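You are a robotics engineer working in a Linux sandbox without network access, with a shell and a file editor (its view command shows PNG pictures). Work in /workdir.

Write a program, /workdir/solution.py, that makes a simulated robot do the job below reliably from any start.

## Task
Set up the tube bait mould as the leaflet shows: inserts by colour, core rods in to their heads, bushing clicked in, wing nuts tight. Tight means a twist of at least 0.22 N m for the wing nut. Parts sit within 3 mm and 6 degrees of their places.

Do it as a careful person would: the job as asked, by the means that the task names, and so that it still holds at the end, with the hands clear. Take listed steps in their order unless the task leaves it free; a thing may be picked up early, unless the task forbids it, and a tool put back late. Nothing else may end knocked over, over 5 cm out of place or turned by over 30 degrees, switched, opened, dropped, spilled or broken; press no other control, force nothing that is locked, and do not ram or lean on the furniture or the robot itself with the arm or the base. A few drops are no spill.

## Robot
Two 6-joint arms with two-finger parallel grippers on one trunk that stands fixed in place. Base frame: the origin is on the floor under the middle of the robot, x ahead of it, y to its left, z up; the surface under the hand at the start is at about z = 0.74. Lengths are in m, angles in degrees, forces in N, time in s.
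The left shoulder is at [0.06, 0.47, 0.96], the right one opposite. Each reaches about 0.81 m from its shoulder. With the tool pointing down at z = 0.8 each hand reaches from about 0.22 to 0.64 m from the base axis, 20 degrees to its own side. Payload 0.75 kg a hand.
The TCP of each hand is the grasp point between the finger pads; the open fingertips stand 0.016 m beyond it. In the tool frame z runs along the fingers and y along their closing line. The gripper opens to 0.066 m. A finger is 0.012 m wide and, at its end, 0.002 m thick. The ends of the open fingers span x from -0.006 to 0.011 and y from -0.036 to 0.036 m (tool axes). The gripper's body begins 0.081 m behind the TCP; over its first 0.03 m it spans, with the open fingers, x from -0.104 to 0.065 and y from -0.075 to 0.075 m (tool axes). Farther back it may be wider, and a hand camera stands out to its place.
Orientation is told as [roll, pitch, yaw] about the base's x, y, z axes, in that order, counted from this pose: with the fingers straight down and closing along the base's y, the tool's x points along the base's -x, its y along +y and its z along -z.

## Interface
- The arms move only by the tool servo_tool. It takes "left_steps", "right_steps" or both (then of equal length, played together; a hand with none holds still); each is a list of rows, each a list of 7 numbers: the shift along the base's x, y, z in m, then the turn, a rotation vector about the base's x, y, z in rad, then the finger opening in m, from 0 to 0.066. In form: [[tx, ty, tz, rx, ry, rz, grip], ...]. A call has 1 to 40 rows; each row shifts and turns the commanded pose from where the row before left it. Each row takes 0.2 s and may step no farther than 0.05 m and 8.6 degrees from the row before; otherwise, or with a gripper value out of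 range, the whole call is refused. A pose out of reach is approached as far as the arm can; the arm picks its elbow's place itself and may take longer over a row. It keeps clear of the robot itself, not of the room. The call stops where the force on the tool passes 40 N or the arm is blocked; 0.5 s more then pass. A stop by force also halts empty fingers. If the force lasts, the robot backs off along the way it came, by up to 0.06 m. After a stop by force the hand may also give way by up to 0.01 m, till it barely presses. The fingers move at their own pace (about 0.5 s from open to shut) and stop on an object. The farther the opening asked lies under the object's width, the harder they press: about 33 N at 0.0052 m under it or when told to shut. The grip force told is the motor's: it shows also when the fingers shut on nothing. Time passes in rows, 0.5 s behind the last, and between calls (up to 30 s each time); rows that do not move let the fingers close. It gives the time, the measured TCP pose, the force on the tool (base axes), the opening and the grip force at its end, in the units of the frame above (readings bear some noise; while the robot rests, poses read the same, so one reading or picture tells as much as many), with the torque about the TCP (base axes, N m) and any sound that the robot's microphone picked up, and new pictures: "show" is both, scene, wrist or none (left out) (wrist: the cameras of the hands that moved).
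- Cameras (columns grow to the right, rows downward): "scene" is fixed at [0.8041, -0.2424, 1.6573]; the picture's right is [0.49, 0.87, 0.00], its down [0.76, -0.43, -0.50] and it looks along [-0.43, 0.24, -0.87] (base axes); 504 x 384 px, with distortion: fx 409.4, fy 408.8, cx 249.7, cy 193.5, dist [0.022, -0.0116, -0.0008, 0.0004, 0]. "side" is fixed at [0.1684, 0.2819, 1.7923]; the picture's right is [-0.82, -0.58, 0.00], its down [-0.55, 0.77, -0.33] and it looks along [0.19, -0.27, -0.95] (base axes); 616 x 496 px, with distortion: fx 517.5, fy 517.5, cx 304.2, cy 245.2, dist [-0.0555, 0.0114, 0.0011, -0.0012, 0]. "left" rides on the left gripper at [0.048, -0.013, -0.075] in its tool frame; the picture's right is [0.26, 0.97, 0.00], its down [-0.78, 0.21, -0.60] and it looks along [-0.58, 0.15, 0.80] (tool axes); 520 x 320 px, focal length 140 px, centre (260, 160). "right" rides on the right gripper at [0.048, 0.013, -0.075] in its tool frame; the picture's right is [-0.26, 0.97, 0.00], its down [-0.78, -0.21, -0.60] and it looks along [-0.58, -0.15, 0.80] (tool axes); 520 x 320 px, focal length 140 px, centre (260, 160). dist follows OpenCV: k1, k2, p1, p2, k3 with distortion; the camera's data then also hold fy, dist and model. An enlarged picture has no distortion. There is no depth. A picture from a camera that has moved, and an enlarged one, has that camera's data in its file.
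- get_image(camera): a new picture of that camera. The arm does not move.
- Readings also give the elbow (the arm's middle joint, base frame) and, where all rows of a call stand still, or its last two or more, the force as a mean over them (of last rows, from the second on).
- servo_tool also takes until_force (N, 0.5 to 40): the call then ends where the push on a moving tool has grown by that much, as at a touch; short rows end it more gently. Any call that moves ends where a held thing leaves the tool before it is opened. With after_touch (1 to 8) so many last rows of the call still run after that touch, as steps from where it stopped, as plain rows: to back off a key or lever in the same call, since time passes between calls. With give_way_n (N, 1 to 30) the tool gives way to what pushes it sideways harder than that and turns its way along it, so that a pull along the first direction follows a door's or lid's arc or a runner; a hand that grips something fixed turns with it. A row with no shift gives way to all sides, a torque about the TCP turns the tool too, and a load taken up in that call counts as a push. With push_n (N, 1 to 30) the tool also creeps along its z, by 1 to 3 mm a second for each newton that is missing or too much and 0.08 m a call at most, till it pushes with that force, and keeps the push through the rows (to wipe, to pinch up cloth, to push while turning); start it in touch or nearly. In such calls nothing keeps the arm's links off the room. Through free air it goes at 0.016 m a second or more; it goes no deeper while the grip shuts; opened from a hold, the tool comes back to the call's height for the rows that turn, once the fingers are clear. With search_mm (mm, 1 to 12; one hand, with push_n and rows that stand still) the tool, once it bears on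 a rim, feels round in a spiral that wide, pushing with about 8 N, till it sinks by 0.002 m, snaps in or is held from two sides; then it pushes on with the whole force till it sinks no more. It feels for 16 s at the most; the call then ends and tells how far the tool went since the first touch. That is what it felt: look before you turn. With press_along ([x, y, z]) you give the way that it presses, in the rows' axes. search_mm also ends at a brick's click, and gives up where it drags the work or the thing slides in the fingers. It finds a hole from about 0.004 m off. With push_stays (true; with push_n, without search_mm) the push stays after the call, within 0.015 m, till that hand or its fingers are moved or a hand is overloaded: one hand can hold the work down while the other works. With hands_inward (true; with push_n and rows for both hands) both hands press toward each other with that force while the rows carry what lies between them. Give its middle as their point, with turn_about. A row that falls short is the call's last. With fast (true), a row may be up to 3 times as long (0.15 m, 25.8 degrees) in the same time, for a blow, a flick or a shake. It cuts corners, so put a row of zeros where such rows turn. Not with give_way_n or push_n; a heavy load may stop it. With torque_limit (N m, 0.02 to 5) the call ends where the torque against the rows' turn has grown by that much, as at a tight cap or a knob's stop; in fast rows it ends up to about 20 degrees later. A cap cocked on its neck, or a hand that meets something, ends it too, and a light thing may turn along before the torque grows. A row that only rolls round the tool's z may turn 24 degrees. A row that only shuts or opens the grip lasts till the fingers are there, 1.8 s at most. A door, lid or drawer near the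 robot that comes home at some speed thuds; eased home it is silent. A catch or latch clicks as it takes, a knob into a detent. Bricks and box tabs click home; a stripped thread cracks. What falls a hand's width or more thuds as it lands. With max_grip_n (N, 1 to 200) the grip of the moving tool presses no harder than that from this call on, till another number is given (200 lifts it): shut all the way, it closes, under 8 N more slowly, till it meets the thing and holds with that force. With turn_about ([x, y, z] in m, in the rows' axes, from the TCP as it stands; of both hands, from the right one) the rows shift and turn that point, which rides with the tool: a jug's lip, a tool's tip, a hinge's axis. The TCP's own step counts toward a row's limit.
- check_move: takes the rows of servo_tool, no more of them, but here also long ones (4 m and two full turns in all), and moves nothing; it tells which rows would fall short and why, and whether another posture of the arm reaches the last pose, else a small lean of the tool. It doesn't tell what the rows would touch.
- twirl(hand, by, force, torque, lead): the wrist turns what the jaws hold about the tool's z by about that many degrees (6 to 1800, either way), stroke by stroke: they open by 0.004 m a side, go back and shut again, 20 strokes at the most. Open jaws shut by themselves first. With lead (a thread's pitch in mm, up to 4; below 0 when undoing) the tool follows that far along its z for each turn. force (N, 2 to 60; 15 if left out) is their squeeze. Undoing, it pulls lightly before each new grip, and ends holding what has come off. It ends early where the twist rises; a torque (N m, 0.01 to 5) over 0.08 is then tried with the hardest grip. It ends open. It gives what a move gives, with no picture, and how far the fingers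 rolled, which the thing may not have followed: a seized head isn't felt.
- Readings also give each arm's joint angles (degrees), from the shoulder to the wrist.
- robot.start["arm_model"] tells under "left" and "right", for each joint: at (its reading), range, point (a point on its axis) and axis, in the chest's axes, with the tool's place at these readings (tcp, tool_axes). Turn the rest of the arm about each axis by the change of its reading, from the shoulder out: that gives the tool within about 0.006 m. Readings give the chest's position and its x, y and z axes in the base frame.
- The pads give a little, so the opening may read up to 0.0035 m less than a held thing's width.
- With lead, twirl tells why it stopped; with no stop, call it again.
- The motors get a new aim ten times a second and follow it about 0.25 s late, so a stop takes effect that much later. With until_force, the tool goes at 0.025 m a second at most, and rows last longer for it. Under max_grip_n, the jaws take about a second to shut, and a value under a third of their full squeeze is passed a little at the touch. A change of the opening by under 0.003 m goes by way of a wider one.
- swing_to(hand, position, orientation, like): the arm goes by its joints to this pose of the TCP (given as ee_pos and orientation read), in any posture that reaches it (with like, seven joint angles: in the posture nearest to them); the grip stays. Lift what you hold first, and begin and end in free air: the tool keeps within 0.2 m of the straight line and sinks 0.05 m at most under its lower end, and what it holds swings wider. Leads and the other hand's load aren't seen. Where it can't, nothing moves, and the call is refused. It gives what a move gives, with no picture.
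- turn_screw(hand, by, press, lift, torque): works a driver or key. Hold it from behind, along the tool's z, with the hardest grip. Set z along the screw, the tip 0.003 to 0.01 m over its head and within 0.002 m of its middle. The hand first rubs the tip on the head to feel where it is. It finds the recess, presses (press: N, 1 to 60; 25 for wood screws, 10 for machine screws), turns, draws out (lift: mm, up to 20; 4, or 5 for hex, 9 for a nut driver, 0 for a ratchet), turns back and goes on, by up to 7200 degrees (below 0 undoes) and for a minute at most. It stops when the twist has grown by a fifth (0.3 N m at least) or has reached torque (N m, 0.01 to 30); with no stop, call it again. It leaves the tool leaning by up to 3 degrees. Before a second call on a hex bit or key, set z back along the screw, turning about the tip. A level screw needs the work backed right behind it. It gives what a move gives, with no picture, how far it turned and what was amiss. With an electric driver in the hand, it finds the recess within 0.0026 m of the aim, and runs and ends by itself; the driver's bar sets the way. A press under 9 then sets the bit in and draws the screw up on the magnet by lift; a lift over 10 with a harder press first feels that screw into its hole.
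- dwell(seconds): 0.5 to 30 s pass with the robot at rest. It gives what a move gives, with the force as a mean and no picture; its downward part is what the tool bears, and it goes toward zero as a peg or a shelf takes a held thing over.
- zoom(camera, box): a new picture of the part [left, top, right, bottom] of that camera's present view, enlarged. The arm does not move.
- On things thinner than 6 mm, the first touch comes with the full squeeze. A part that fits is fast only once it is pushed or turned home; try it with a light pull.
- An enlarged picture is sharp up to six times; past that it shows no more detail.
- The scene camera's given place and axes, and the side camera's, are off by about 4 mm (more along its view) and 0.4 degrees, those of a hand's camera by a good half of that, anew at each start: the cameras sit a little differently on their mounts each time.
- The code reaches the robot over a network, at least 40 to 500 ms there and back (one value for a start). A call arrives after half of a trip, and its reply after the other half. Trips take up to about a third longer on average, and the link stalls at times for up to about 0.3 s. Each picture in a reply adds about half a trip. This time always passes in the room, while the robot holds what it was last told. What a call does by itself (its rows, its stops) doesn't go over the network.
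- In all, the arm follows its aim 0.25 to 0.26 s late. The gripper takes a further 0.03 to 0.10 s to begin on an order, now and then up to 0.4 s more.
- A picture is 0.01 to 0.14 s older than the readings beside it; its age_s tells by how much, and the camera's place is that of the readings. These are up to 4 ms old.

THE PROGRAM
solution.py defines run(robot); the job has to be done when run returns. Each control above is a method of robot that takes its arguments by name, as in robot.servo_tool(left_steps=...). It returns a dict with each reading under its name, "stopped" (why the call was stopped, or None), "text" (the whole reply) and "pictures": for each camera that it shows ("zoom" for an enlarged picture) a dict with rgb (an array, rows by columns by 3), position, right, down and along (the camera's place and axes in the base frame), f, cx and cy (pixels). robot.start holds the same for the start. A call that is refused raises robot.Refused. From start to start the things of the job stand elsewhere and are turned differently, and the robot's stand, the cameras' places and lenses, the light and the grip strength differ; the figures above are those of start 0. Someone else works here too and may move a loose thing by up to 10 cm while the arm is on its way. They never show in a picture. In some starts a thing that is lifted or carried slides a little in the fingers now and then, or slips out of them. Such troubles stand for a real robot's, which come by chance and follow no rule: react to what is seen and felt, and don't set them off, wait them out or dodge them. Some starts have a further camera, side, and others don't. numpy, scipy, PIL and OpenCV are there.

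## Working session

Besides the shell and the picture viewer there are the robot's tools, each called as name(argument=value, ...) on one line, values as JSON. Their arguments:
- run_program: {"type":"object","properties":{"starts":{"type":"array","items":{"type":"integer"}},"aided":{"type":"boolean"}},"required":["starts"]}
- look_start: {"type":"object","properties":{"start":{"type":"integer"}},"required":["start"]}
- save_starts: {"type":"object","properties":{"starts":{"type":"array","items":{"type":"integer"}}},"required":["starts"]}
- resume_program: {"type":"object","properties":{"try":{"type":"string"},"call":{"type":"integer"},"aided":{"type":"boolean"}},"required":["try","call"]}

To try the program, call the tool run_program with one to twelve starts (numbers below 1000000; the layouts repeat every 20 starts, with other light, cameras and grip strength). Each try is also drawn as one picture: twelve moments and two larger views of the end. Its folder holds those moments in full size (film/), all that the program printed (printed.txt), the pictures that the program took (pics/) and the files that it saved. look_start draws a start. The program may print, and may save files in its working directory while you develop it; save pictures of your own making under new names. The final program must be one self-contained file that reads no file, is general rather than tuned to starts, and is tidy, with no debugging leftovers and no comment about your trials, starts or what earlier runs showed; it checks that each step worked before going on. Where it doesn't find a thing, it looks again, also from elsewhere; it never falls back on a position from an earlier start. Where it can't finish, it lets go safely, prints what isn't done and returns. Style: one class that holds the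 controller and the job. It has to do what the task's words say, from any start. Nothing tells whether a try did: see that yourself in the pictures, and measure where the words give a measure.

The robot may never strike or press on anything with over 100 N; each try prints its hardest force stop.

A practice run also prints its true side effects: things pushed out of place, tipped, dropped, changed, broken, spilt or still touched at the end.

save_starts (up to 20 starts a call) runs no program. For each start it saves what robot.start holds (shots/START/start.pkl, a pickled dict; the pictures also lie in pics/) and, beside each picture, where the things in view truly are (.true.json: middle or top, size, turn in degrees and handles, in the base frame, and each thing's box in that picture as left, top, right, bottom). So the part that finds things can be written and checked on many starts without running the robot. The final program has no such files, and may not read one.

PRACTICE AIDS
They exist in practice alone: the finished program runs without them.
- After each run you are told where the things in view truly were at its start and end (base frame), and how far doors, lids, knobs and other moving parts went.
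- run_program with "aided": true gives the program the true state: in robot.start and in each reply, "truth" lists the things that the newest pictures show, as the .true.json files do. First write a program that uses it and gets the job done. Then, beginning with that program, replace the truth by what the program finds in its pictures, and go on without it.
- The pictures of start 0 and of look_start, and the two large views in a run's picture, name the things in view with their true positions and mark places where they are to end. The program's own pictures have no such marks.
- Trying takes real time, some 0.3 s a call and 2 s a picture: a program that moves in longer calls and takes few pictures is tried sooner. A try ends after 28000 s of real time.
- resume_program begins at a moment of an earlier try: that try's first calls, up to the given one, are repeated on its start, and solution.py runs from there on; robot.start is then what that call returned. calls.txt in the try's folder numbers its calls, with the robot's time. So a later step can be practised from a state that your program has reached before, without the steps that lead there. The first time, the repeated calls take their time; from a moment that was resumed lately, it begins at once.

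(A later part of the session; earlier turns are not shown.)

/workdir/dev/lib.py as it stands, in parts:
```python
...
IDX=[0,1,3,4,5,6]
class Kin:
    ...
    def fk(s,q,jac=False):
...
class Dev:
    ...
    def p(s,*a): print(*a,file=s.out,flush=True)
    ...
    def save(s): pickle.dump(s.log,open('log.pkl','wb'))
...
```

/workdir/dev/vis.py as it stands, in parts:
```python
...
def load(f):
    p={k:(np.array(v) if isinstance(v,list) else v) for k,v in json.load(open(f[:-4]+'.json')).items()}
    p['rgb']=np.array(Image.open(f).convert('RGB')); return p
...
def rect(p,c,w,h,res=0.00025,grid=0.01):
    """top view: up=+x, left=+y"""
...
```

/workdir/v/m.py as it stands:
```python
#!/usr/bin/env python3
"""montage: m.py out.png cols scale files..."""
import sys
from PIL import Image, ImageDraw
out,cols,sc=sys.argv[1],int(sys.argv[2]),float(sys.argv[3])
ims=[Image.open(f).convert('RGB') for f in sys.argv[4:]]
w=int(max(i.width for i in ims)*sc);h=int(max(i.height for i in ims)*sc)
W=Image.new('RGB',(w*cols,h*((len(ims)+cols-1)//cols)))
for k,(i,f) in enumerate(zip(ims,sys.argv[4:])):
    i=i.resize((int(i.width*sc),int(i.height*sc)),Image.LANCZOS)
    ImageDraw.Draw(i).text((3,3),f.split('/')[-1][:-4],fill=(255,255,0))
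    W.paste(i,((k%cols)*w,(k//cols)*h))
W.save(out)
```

View /workdir/v/a.png

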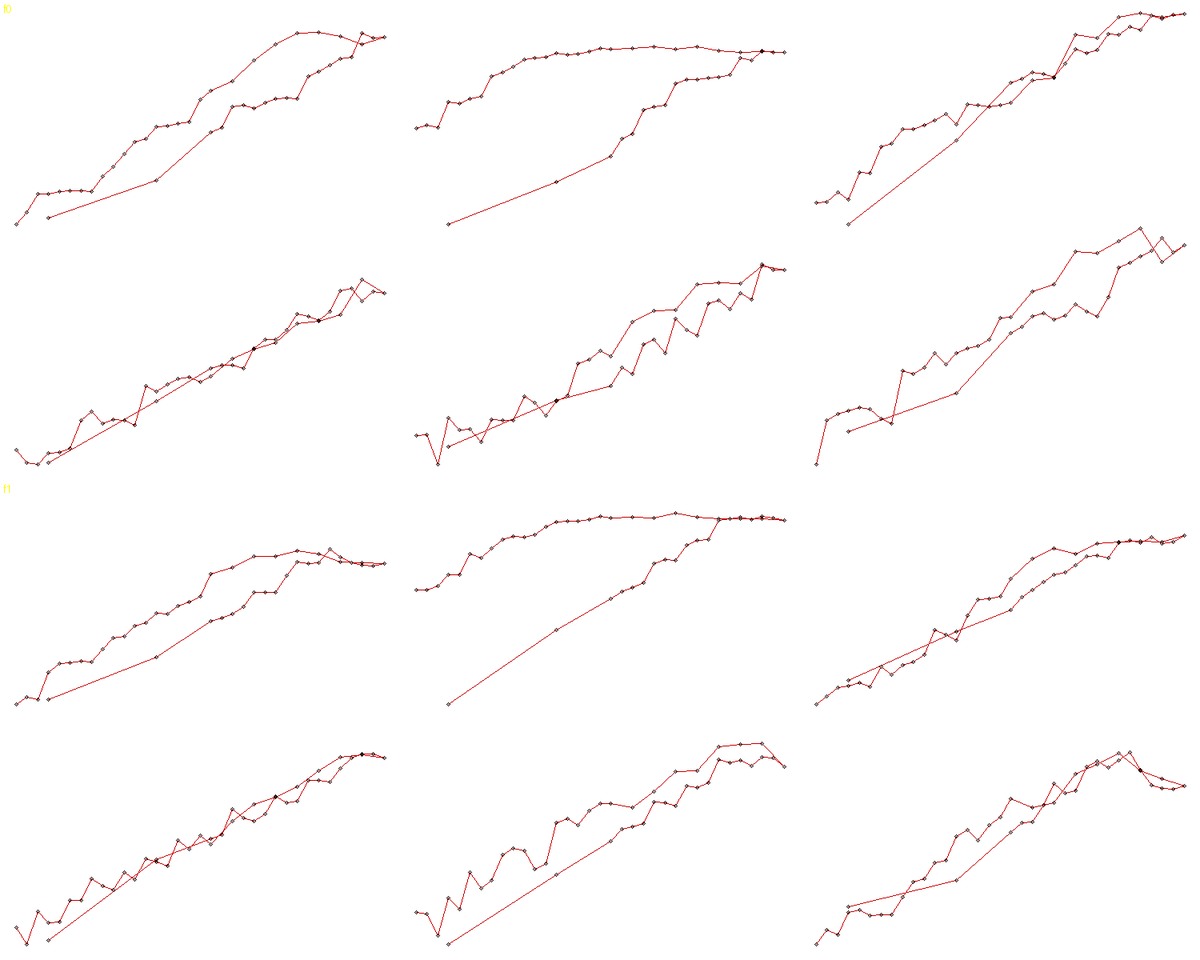

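```bash
cd /workdir
cd dev; python3 -c "
from vis import *
from lib import *
L=pickle.load(open('../runs/005_start0/log.pkl','rb'))
Z=[i for i,e in enumerate(L) if e[1].get('tag')=='grip']
out=[]
for k,i in enumerate(Z):
    r=L[i-1][2]; p=L[i][2]['pictures']['zoom']; kin=Kin(L[0][2],'right')
    t,R=kin.fk(np.radians(r['right_joint angles'])[IDX]+np.radians([-.3,.1,-.1,1,-.2,-2.7]))
    print(r['right_width'],R.T@(p['position']-t))
    A=R@(np.array([[0,0,1],[0,1,0],[-1,0,0]]).T if k==0 else np.array([[0,0,1],[1,0,0],[0,1,0]]).T)
    q=dict(p); q['position']=A.T@(p['position']-t)
    for n in ('right','down','along'): q[n]=A.T@p[n]
    out.append(rect(q,[-.045,0,0 if k==0 else .015*np.sign(q['position'][2])],.2,.16,res=.00022))
save('../v/a.png',np.hstack(out))
"
```

```text
0.0301 [-0.8241  0.2296 -0.5372]
0.0301 [-0.1371 -0.973  -0.2201]
```

View /workdir/v/a.png

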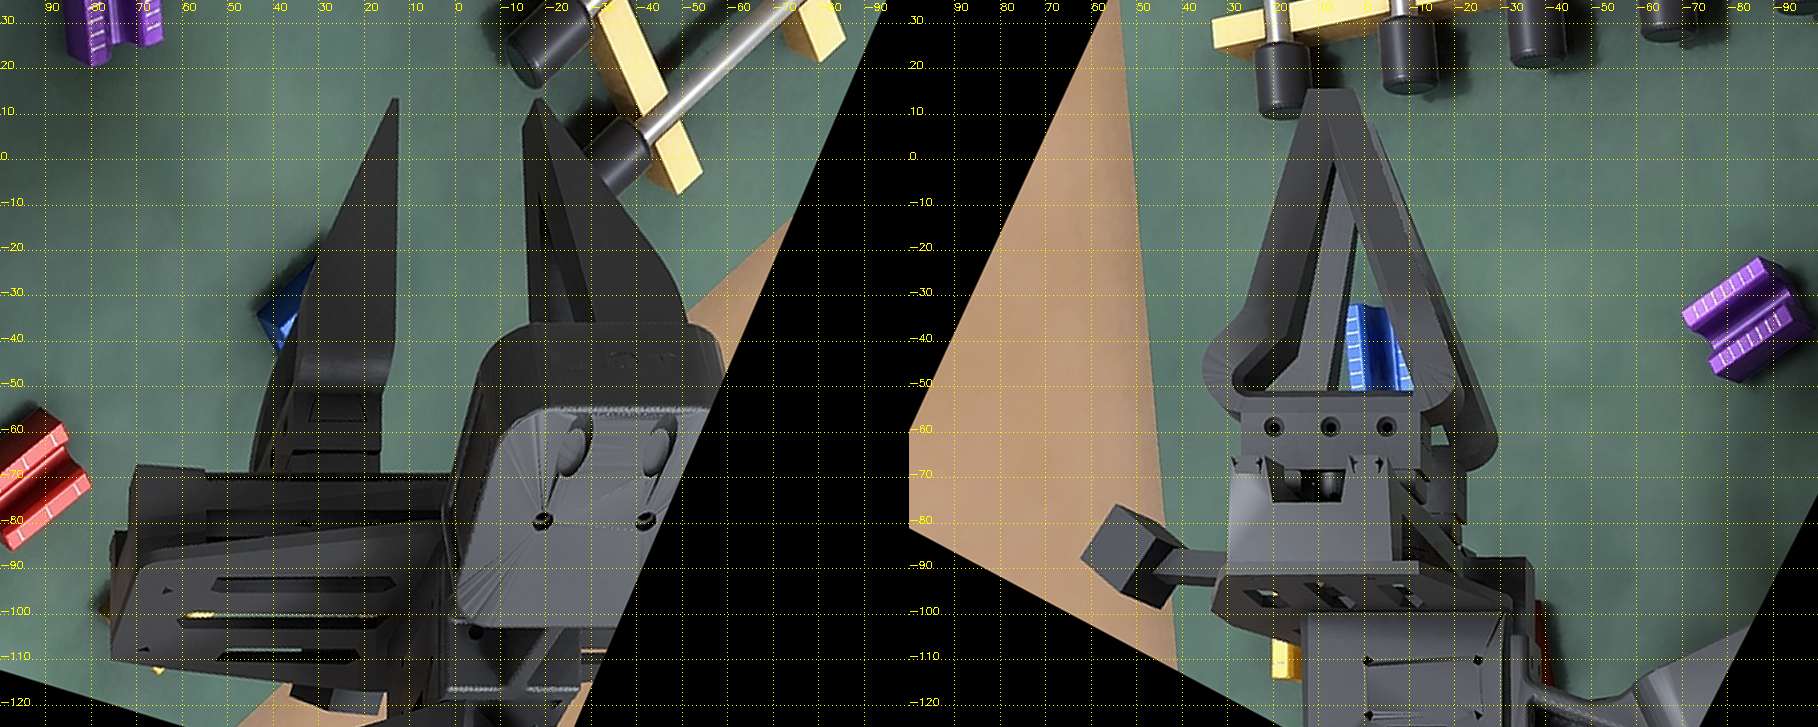

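```bash
mkdir -p /workdir/src; cd /workdir/src; cat > 00_head.py <<'EOF'
"""Sets up the tube bait mould: pins, inserts, core rods, lid, bushing, washers, wing nuts.

Every thing is located by fitting its edge model to camera pictures. The same fits calibrate
the arms against the mould, and a grasp planner chooses hands, leans and regrasps.
"""
from types import SimpleNamespace as Record

import cv2
import numpy as np
from scipy.spatial import ConvexHull
from scipy.spatial.transform import Rotation

MM = 0.001
DEG = np.pi / 180
X, Y, Z = np.eye(3)
HANDS = ("left", "right")
JOINTS = [0, 1, 3, 4, 5, 6]
TOOL_DOWN = np.diag([-1.0, 1.0, -1.0])
FULL_OPEN = 0.066


# ---------------------------------------------------------------- rigid motions

def norm(v):
    return float(np.linalg.norm(v))


def unit(v):
    return v / (np.linalg.norm(v, axis=-1, keepdims=True) + 1e-12)


def turn(vector):
    return cv2.Rodrigues(np.asarray(vector, float))[0]


def turn_vector(matrix):
    return Rotation.from_matrix(matrix).as_rotvec()


def frame(place=(0, 0, 0), axes=np.eye(3)):
    pose = np.eye(4)
    pose[:3, :3], pose[:3, 3] = axes, place
    return pose


def inverse(pose):
    return frame(-pose[:3, :3].T @ pose[:3, 3], pose[:3, :3].T)


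def carry(pose, points):
    return np.asarray(points) @ pose[:3, :3].T + pose[:3, 3]


def shifted(pose, shift):
    return frame(pose[:3, 3] + shift, pose[:3, :3])


def twisted(pose, twist, centre=None):
    """The pose shifted by twist[:3] and turned by twist[3:] about a centre (its own origin by default)."""
    centre = pose[:3, 3] if centre is None else centre
    spin = turn(twist[3:])
    return frame(centre + spin @ (pose[:3, 3] - centre) + twist[:3], spin @ pose[:3, :3])


def difference(target, pose):
    return np.r_[target[:3, 3] - pose[:3, 3], turn_vector(target[:3, :3] @ pose[:3, :3].T)]


def swing(start, end):
    """The shortest rotation that takes one direction to another."""
    axis = np.cross(start, end)
    if norm(axis) < 1e-9:
        axis = np.cross(start, [0.36, 0.48, 0.8])
    return turn(unit(axis) * np.arctan2(norm(np.cross(start, end)), start @ end))


def angle(first, second):
    return float(np.arccos(np.clip(unit(first) @ unit(second), -1, 1)))


def heading(direction):
    return float(np.arctan2(direction[1], direction[0]))


def spread(*deviations):
    return np.diag(np.square(deviations))


EOF
cat > 10_shapes.py <<'EOF'
# ---------------------------------------------------------------- shapes (given in mm, kept in m)

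def line(start, end, step=1.0):
    """Edge samples: rows of a point and the edge's direction there."""
    start, end = np.array(start, float), np.array(end, float)
    count = max(1, int(norm(end - start) / step))
    points = start + np.outer((np.arange(count) + 0.5) / count, end - start)
    return np.hstack([points * MM, np.tile(unit(end - start), (count, 1))])


def chain(corners, step=1.0):
    return np.vstack([line(a, b, step) for a, b in zip(corners, corners[1:])])


def ring(centre, radius, step=1.5, u=X, v=Y):
    count = max(8, int(2 * np.pi * radius / step))
    a = (np.arange(count) + 0.5)[:, None] * 2 * np.pi / count
    points = np.array(centre) + radius * (np.cos(a) * u + np.sin(a) * v)
    return np.hstack([points * MM, np.cos(a) * v - np.sin(a) * u])


def block(xs, ys, zs):
    return np.array([(x, y, z) for x in xs for y in ys for z in zs], float)


def block_edges(xs, ys, zs, step):
    return np.vstack([line((xs[0], y, z), (xs[1], y, z), step) for y in ys for z in zs]
                     + [line((x, ys[0], z), (x, ys[1], z), step) for x in xs for z in zs]
                     + [line((x, y, zs[0]), (x, y, zs[1]), step) for x in xs for y in ys])


def drum(profile, at=(0, 0)):
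    """Corners of a convex turned body from (radius, height) pairs."""
    a = np.arange(12) * np.pi / 6
    return np.vstack([np.c_[at[0] + r * np.cos(a), at[1] + r * np.sin(a), np.full(12, z)] for r, z in profile])


def skin(corners, step):
    """Points all over the surface of a convex body."""
    points = []
    for a, b, c in corners[ConvexHull(corners).simplices]:
        count = int(max(norm(b - a), norm(c - a), norm(c - b)) / step * 2) + 1
        i, j = np.triu_indices(count + 1)
        points.append(a + np.outer(i / count, b - a) + np.outer(1 - j / count, c - a))
    points = np.vstack(points)
    cells = np.unique(np.round(points / step), axis=0, return_index=True)[1]
    return np.vstack([corners, points[cells]])


def shape(bodies, edges=(), flanks=(), step=4.0):
    """A rigid model: convex bodies, fixed edges, and round flanks (x, y, radius, low, high) seen as outlines."""
    faces = [np.unique(ConvexHull(body * MM).equations.round(7), axis=0) for body in bodies]
    most = max(len(f) for f in faces)
    corners = np.vstack(bodies) * MM
    middle = (corners.min(0) + corners.max(0)) / 2
    return Record(planes=np.array([np.resize(f, (most, 4)) for f in faces]), corners=corners, middle=middle,
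                  radius=np.linalg.norm(corners - middle, axis=1).max(), flanks=flanks,
                  edges=np.vstack(edges) if len(edges) else np.zeros((0, 6)),
                  skin=np.vstack([skin(body, step) for body in bodies]) * MM)


def depth_outside(model, points):
    """How far each point (in the model's frame) lies outside of it; below zero inside."""
    return (points @ model.planes[..., :3].transpose(0, 2, 1) + model.planes[:, None, :, 3]).max(2).min(0)


def hidden(model, points, eye, margin):
    """Which points the model, grown by the margin, hides from the eye (all in the model's frame)."""
    normals = model.planes[..., :3]
    near = points @ normals.transpose(0, 2, 1) + model.planes[:, None, :, 3] - margin
    slope = (normals @ eye + model.planes[..., 3] - margin)[:, None] - near
    cut = -near / np.where(np.abs(slope) < 1e-9, 1e-9, slope)
    enter = np.where(slope <= -1e-9, cut, 0).max(2)
    leave = np.where(slope > -1e-9, cut, 1).min(2)
    return (np.maximum(enter, 0) < np.minimum(leave, 1)).any(0)


def seen_edges(model, eye):
    """The model's edge samples and outlines that it does not itself hide from the eye."""
    edges = [model.edges]
    for x, y, radius, low, high in model.flanks:
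        towards = eye[:2] / MM - (x, y)
        if norm(towards) > radius * 1.2:
            for side in (-1, 1):
                a = heading(towards) + side * np.arccos(radius / norm(towards))
                u, v = x + radius * np.cos(a), y + radius * np.sin(a)
                edges.append(line((u, v, low), (u, v, high), max(1.0, (high - low) / 30)))
    edges = np.vstack(edges)
    return edges[~hidden(model, edges[:, :3], eye, -0.15 * MM)]


POCKET_X, POCKET_DEPTH, POCKET_PITCH = -27.0, 10.0, 28.0
PIN_HOLES = ((-35.0, -85.0), (35.0, 85.0))
STUDS = ((0.0, -85.0), (0.0, 85.0))
SPRUE = (34.0, 0.0)
MOULD_HEIGHT, LID_HEIGHT, STUD_HEIGHT, MAT_HEIGHT = 25.0, 14.0, 30.0, 11.0


def mould_shape(closed=False):
    """The lower half, from the middle of its top face; closed leaves out what the lid will cover."""
    bodies = [block((-50, 50), (-100, 100), (-MOULD_HEIGHT, -POCKET_DEPTH)),
              block((-13.7, 50), (-100, 100), (-POCKET_DEPTH - 1, 0)),
              block((-50, -40.3), (-100, 100), (-POCKET_DEPTH - 1, 0))]
    walls = [(-100, -66.3), (66.3, 100)] + [(y - 3.7, y + 3.7) for y in (-42, -14, 14, 42)]
    bodies += [block((-41, -13), ys, (-POCKET_DEPTH - 1, 0)) for ys in walls]
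    bodies += [drum([(3.8, 0), (3.8, STUD_HEIGHT)], at) for at in STUDS]
    edges = [chain([(-50, -62, 0), (-50, -100, 0), (50, -100, 0), (50, 100, 0), (-50, 100, 0), (-50, 62, 0)], 3)]
    edges += [line((-50, y - 9, 0), (-50, y + 9, 0), 3) for y in (-42, -14, 14, 42)]
    edges += [line((x, y, -20), (x, y, 0), 3) for x in (-50, 50) for y in (-100, 100)]
    edges += [ring((-50, k * POCKET_PITCH, -17), 3.8, 2, Y, Z) for k in range(-2, 3)]
    edges += [ring((*at, STUD_HEIGHT), 3.2) for at in STUDS]
    if not closed:
        edges += [ring((*at, 0), 6.1, 2) for at in PIN_HOLES] + [line((35.3, -58, 0), (35.3, 58, 0), 6)]
        for y in np.arange(-2, 3) * POCKET_PITCH:
            edges.append(ring((POCKET_X, y, -POCKET_DEPTH), 6.9, 2.5))
            for s in (-1, 1):
                edges += [chain([(-40.2, y + 5 * s, 0), (-40.2, y + 10.2 * s, 0), (-13.8, y + 10.2 * s, 0),
                                 (-13.8, y + 6 * s, 0)], 3.5),
                          line((-12, y + 5.2 * s, 0), (18, y + 5.2 * s, 0), 6),
                          line((-49, y + 3.7 * s, 0), (-41, y + 3.7 * s, 0), 3.9)]
    return shape(bodies, edges, [(*at, 3.8, 6, STUD_HEIGHT - 2) for at in STUDS], step=10)


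def lid_shape():
    """From the middle of its underside."""
    top = LID_HEIGHT
    edges = [block_edges((-50, 50), (-100, 100), (0, top), 3), ring((*SPRUE, top), 8.2), ring((0, 0, 42), 12.2, 2.5)]
    edges += [ring((*at, top), 6.3) for at in PIN_HOLES] + [ring((*at, top), 4.7) for at in STUDS]
    edges += [ring((0, 0, 40), 14, 2.5), ring((0, 0, 23), 14, 2.5)]
    bodies = [block((-50, 50), (-100, 100), (0, top)), drum([(7, top), (7, 23)]),
              drum([(14, 23), (14, 40), (12.2, 42)])]
    return shape(bodies, edges, [(0, 0, 14, 24, 40)], step=8)


def pin_shape():
    edges = [ring((0, 0, z), r, 1.2) for r, z in ((4.6, -15), (6, -13.6), (6, 13.6), (4.6, 15))]
    return shape([drum([(4.6, -15), (6, -13.6), (6, 13.6), (4.6, 15)])], edges, [(0, 0, 6, -13.6, 13.6)])


def insert_shape():
    """From its middle, the groove along x and open upwards."""
    bodies = [block((-13, 13), (-10, 10), (-8, -2))] + [block((-13, 13), (4 * s, 10 * s), (-8, 8)) for s in (-1, 1)]
    groove = [(4 * np.cos(a), 2 - 4 * np.sin(a)) for a in np.linspace(0, np.pi, 7)]
    outline = [(-4, 8), (-10, 8), (-10, -8), (10, -8), (10, 8), (4, 8), *groove, (-4, 8)]
    edges = [chain([(x, *corner) for corner in outline], 1.2) for x in (-13, 13)]
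    edges += [line((-13, *corner), (13, *corner), 1.2) for corner in outline[:6]]
    return shape(bodies, edges)


def rod_shape():
    """From the underside of its head, z towards the tip."""
    edges = [ring((0, 0, z), r) for r, z in ((6.5, -18), (7.5, -17), (7.5, -0.5), (2.2, 67.5))]
    bodies = [drum([(6.5, -18), (7.5, -17), (7.5, 0)]), drum([(3.5, 0), (3.5, 63), (1.5, 69)])]
    return shape(bodies, edges, [(0, 0, 7.5, -17, -1), (0, 0, 3.5, 1, 63)])


def bushing_shape():
    """From the underside of its collar."""
    edges = [ring((0, 0, z), r) for r, z in ((12.3, 12), (7.6, 12), (12.5, 0), (7.4, -11))]
    bodies = [drum([(12.5, 0), (12.5, 11.5), (12, 12)]), drum([(7.4, -11), (8, -10), (8, 0)])]
    return shape(bodies, edges, [(0, 0, 12.5, 0, 11.5), (0, 0, 8, -10, 0)])


def washer_shape():
    edges = [ring((0, 0, z), r) for r in (11.8, 4.8) for z in (-2.4, 2.4)]
    return shape([drum([(11.8, -2.4), (12, 0), (11.8, 2.4)])], edges)


def nut_shape():
    """From the middle of its underside, the wings along x."""
    wing = [(8, 2), (15, 5), (22, 14), (22, 21), (18, 23), (13, 19), (8, 11)]
    bodies = [drum([(9, 0), (9, 11), (8, 12)])]
    bodies += [np.array([(x * s, y, z) for x, z in wing for y in (-2, 2)], float) for s in (-1, 1)]
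    edges = [ring((0, 0, z), r) for r, z in ((9, 0), (8.6, 11.6), (4.8, 12))]
    edges += [chain([(x * s, y, z) for x, z in wing]) for s in (-1, 1) for y in (-2, 2)]
    return shape(bodies, edges, [(0, 0, 9, 0, 11)], step=3)


def finger_shape(side):
    """One finger in the tool's frame, its pad in the plane y = 0."""
    sections = ((5, 1.5, 16), (21, 21, -30), (28, 24, -46), (20, 28, -70))
    corners = np.array([(w * s, y * side, z) for w, t, z in sections for s in (-1, 1) for y in (0, t)], float)
    edges = [chain([(15, 0, -14), (5, 0, 16), (5, 1.5 * side, 16), (15, 14.2 * side, -14)], 0.7)]
    return shape([corners], edges, step=3)


def palm_shape():
    """The rest of the hand in the tool's frame: rail, cameras and wrist."""
    bodies = [block((-25, 25), (-75, 75), (-115, -72)), block((36, 64), (-26, 26), (-104, -72)),
              block((-104, -25), (-26, 26), (-140, -76)), block((-35, 35), (-35, 35), (-225, -110))]
    return shape(bodies, step=12)


EOF
cat > 20_image.py <<'EOF'
# ---------------------------------------------------------------- edges in pictures

def make_shot(picture):
    axes = Rotation.from_matrix(np.array([picture[k] for k in ("right", "down", "along")]).T).as_matrix()
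    rgb = np.ascontiguousarray(picture["rgb"])
    return Record(rgb=rgb, image=cv2.GaussianBlur(rgb.astype(np.float32), (0, 0), 0.7) + 30, f=picture["f"],
                  centre=np.array([picture["cx"], picture["cy"]]), size=np.array(rgb.shape[1::-1]),
                  pose=frame(picture["position"], axes), covers=[], maps={})


def pixels(shot, points):
    local = carry(inverse(shot.pose), points)
    return local[..., :2] / np.maximum(local[..., 2:], 1e-3) * shot.f + shot.centre


def rays(shot, uv):
    flat = (np.asarray(uv, float) - shot.centre) / shot.f
    return unit(np.concatenate([flat, np.ones_like(flat[..., :1])], -1) @ shot.pose[:3, :3].T)


def sample(image, uv):
    grid = (uv - 0.5).astype(np.float32).reshape(len(uv), -1, 2)
    values = cv2.remap(image, grid, None, cv2.INTER_LINEAR, borderMode=cv2.BORDER_REPLICATE)
    return values.reshape(*uv.shape[:-1], -1)


def in_view(shot, points):
    """Which points are inside the picture and not behind one of the shot's covers."""
    uv, eye = pixels(shot, points), shot.pose[:3, 3]
    seen = (uv > 3).all(1) & (uv < shot.size - 3).all(1) & ((points - eye) @ shot.pose[:3, 2] > 0.02)
    for model, pose, margin in shot.covers:
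        way, middle = points - eye, carry(pose, model.middle) - eye
        along = np.clip(way @ middle / (way * way).sum(1), 0, 1)
        near = seen & (np.linalg.norm(middle - along[:, None] * way, axis=1) < model.radius + margin)
        if near.any():
            back = inverse(pose)
            seen[near] = ~hidden(model, carry(back, points[near]), carry(back, eye), margin)
    return seen


def visible_edges(shot, model, pose, covered=True):
    """The model's edge samples that the shot should show, in the model's frame."""
    edges = seen_edges(model, carry(inverse(pose), shot.pose[:3, 3]))
    return edges[in_view(shot, carry(pose, edges[:, :3]))] if covered else edges


def project_edges(shot, edges, pose):
    """Camera-frame points, pixels and picture normals of edge samples."""
    relative = inverse(shot.pose) @ pose
    points, directions = carry(relative, edges[:, :3]), edges[:, 3:] @ relative[:3, :3].T
    depth = np.maximum(points[:, 2:], 1e-3)
    along = unit(directions[:, :2] - points[:, :2] * directions[:, 2:] / depth)
    return points, points[:, :2] / depth * shot.f + shot.centre, np.c_[-along[:, 1], along[:, 0]]


def edge_candidates(shot, uv, normals, reach):
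    """Offsets along each normal at which the picture has an edge, and how distinct each is (0 to 1)."""
    steps, sideways = np.arange(-reach - 2, reach + 3.0), normals[:, ::-1] * (1, -1)
    grid = (uv[:, None, None] + steps[None, :, None, None] * normals[:, None, None]
            + np.array([-1.5, 0, 1.5])[None, None, :, None] * sideways[:, None, None])
    profile = sample(shot.image, grid).mean(2)
    slope = np.linalg.norm(profile[:, 2:] - profile[:, :-2], axis=2) / 2
    before, here, after = slope[:, :-2], slope[:, 1:-1], slope[:, 2:]
    contrast = np.where((here >= before) & (here > after), here, 0) / profile[:, 2:-2].mean(2)
    fraction = np.clip(0.5 * (before - after) / np.minimum(before - 2 * here + after, -1e-9), -0.5, 0.5)
    rows, best = np.arange(len(uv))[:, None], np.argsort(-contrast, 1)[:, :4]
    contrast = contrast[rows, best] ** 2
    return steps[2:-2][best] + fraction[rows, best], contrast / (contrast + 0.04 ** 2)


def edge_maps(shot, slack):
    """For eight directions, how near each pixel is to an edge of that direction."""
    if slack not in shot.maps:
        logarithm = np.log(shot.image)
        gx, gy = (cv2.Sobel(logarithm, -1, *order, scale=1 / 8) for order in ((1, 0), (0, 1)))
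        xx, yy, xy = (gx * gx).sum(2), (gy * gy).sum(2), (gx * gy).sum(2)
        strength, direction = (xx + yy) / (xx + yy + 0.05 ** 2), 0.5 * np.arctan2(2 * xy, xx - yy)
        disc = cv2.getStructuringElement(cv2.MORPH_ELLIPSE, (2 * slack + 1,) * 2)
        layers = [(strength * np.exp(-8 * np.sin(direction - k * np.pi / 8) ** 2)).astype(np.float32)
                  for k in range(8)]
        shot.maps[slack] = np.array([cv2.GaussianBlur(cv2.dilate(m, disc), (0, 0), slack * 0.7) for m in layers])
    return shot.maps[slack]


def slide_match(shot, model, pose, span, slack):
    """Slides the model's picture by up to span pixels; gives the best score and the pixel shift."""
    edges = visible_edges(shot, model, pose)
    if len(edges) < 12:
        return 0.0, np.zeros(2)
    _, uv, normals = project_edges(shot, edges[::len(edges) // 250 + 1], pose)
    layer = np.round(np.arctan2(normals[:, 1], normals[:, 0]) / np.pi * 8).astype(int) % 8
    shifts = np.arange(-(span // slack), span // slack + 1) * slack
    u, v = (np.clip(uv[:, k, None] + shifts, 0, shot.size[k] - 1).astype(int) for k in (0, 1))
    scores = edge_maps(shot, slack)[layer[:, None, None], v[:, :, None], u[:, None, :]].mean(0)
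    row, column = np.unravel_index(scores.argmax(), scores.shape)
    return float(scores[row, column]), np.array([shifts[column], shifts[row]], float)


def fit(shots, model, prior, covariance, start=None, centre=None, widths=(4, 3, 2, 1.4, 1, 0.7, 0.7)):
    """Fits the model's pose to the edges in the shots, held to a prior pose with that covariance of its twist.

    The score is the share of the model's visible edges that were found.
    """
    centre = prior[:3, 3] if centre is None else centre
    stiffness = np.linalg.inv(covariance + 1e-12 * np.eye(6))
    twist = np.zeros(6)
    if start is not None:
        twist[3:] = turn_vector(start[:3, :3] @ prior[:3, :3].T)
        twist[:3] = start[:3, 3] - twisted(prior, twist, centre)[:3, 3]
    result = Record(pose=prior, twist=np.zeros(6), score=0.0, count=0, information=np.zeros((6, 6)))
    edges = None
    for stage, width in enumerate(widths):
        pose, rows = twisted(prior, twist, centre), []
        if stage % 3 == 0:
            edges = [visible_edges(shot, model, pose) for shot in shots]
        for shot, seen in zip(shots, edges):
            if len(seen):
                points, uv, normals = project_edges(shot, seen, pose)
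                pull = np.c_[normals, -(normals * points[:, :2]).sum(1) / points[:, 2]] * shot.f / points[:, 2:]
                pull = pull @ shot.pose[:3, :3].T
                lever = np.cross(carry(pose, seen[:, :3]) - centre - twist[:3], pull)
                noise = np.hypot(0.9, 0.35 * MM * shot.f / points[:, 2])
                rows.append((np.hstack([pull, lever]), noise, *edge_candidates(shot, uv, normals, int(2.5 * width + 2))))
        if sum(len(row[0]) for row in rows) < 12:
            return result
        jacobian, noise, offsets, weights = (np.concatenate(column) for column in zip(*rows))
        step = np.zeros(6)
        for _ in range(4):
            share = weights * np.exp(-0.5 * ((offsets - (jacobian @ step)[:, None]) / width) ** 2)
            share /= share.sum(1)[:, None] + 0.15
            weight = 1 / (noise ** 2 + width ** 2)
            information = jacobian.T @ (jacobian * (share.sum(1) * weight)[:, None])
            step = np.linalg.solve(information + stiffness,
                                   jacobian.T @ ((share * offsets).sum(1) * weight) - stiffness @ twist)
        twist = np.r_[twist[:3] + step[:3], turn_vector(turn(step[3:]) @ turn(twist[3:]))]
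    return Record(pose=twisted(prior, twist, centre), twist=twist, score=float(share.sum(1).mean()),
                  count=len(share), information=information)


EOF
cat > ../dev/geo.py <<'EOF'
import pickle,glob,sys
src=''.join(open(f'/workdir/src/{f}').read() for f in ('00_head.py','10_shapes.py','20_image.py'))
exec(src)
from PIL import Image
np.set_printoptions(precision=4,suppress=True,linewidth=200)
def overlay(shot,items,crop=None,k=2,size=None):
    im=cv2.resize(shot.rgb,None,fx=k,fy=k,interpolation=cv2.INTER_CUBIC)
    allp=[]
    for model,pose in items:
        e=visible_edges(shot,model,pose)
        if len(e)==0: continue
        uv=pixels(shot,carry(pose,e[:,:3])); allp.append(uv)
        for p in uv: cv2.circle(im,(int(p[0]*k*16-8),int(p[1]*k*16-8)),14,(255,0,255),-1,cv2.LINE_AA,4)
    if crop and allp:
        uv=np.vstack(allp)*k; c=(uv.min(0)+uv.max(0))/2; r=np.ptp(uv,axis=0).max()*.6+8
        im=cv2.resize(cv2.getRectSubPix(im,(int(2*r),int(2*r)),tuple(map(float,c))),(crop,crop),interpolation=cv2.INTER_AREA)
    return im
def grid(ims,cols,f='/workdir/v/a.png'):
    h=max(i.shape[0] for i in ims);w=max(i.shape[1] for i in ims)
    W=np.zeros((h*((len(ims)+cols-1)//cols),w*cols,3),np.uint8)
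    for k,i in enumerate(ims): W[k//cols*h:k//cols*h+i.shape[0],k%cols*w:k%cols*w+i.shape[1]]=i
    Image.fromarray(W).save(f)
EOF
cat > ../dev/an8.py <<'EOF'
from geo import *
from lib import Kin,IDX,Rof
L=pickle.load(open('../runs/005_start0/log.pkl','rb'))
OFF={'left':[1.1,.3,.1,-3.9,-2,-1.3],'right':[-.3,.1,-.1,1,-.2,-2.7]}; BASE={'left':[-.004,-.004,0],'right':[-.0008,-.0007,0]}
S={}
for i,(n,kw,r,c) in enumerate(L):
    if n=='zoom' and kw['camera'] in HANDS:
        h=kw['camera'];k=Kin(L[0][2],h); s=make_shot(r['pictures']['zoom']); q=np.radians(L[i-1][2][h+'_joint angles'])[IDX]
        p,R=k.fk(q); p2,R2=k.fk(q+np.radians(OFF[h])); s.pose=frame(p2+BASE[h],R2)@inverse(frame(p,R))@s.pose
        S.setdefault(kw['tag'].rstrip('012'),[]).append(s)
if __name__=='__main__':
  ims=[]
  for tag,m,T in (('nut',nut_shape(),frame([.385,.385,.759],turn(Z*-.2))),('washer',washer_shape(),frame([.41,.275,.7615])),('knob',lid_shape(),frame([.535,.34,.763])),('stud',mould_shape(),frame([.485,.05,.776])),
     ('bush',bushing_shape(),frame([.385,-.063,.762])),('pin',pin_shape(),frame([.303,-.042,.766])),('ins',insert_shape(),frame([.415,-.27,.759])),('rod',rod_shape(),frame([.5005,-.292,.765],swing(Z,X)))):
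    for s in S[tag]:
        sc,sh=slide_match(s,m,T,60,3); T1=shifted(T,s.pose[:3,:2]@sh/s.f*((T[:3,3]-s.pose[:3,3])@s.pose[:3,2]))
        r=fit([s],m,T1,spread(.004,.004,.004,.02,.02,.2),widths=(6,5,4,3,2,1.5,1,1))
        print(tag,round(sc,2),round(r.score,2),r.count,(r.pose[:3,3]*1000).round(1),(difference(r.pose,T)[3:]/DEG).round(1))
        ims.append(overlay(s,[(m,r.pose)],crop=480,k=3))
  grid(ims,4)
EOF
cd ../dev; python3 an8.py
```

```text
nut 0.34 0.43 214 [398.2 385.5 769.4] [-1.5 -0.1  4.8]
nut 0.46 0.51 219 [384.8 384.5 776.5] [0.7 1.  5.3]
nut 0.46 0.64 205 [412.5 376.2 747.8] [ 1.9  1.5 10. ]
washer 0.84 0.79 94 [408.4 273.4 761.4] [-0.1  0.1 -0. ]
knob 0.81 0.72 326 [534.6 337.6 760.1] [-0.   0.2 -0.1]
stud 0.69 0.69 530 [482.6  48.5 776.7] [-0.1  0.5 -0.3]
bush 0.85 0.73 151 [384.2 -65.1 761. ] [ 0.8 -1.2  2.2]
pin 0.76 0.82 127 [301.  -45.4 765.5] [-0.1 -0.  -2.2]
ins 0.81 0.78 210 [ 412.2 -271.9  758.5] [ 0.4 -0.2 -0.3]
ins 0.8 0.72 202 [ 414.8 -272.2  758.7] [-0.  -0.5 -0.5]
rod 0.83 0.77 152 [ 500.  -294.7  765.2] [-0.  -0.5 -0.3]
rod 0.85 0.82 160 [ 497.9 -294.2  765.6] [ 0.   0.2 -0.2]
```

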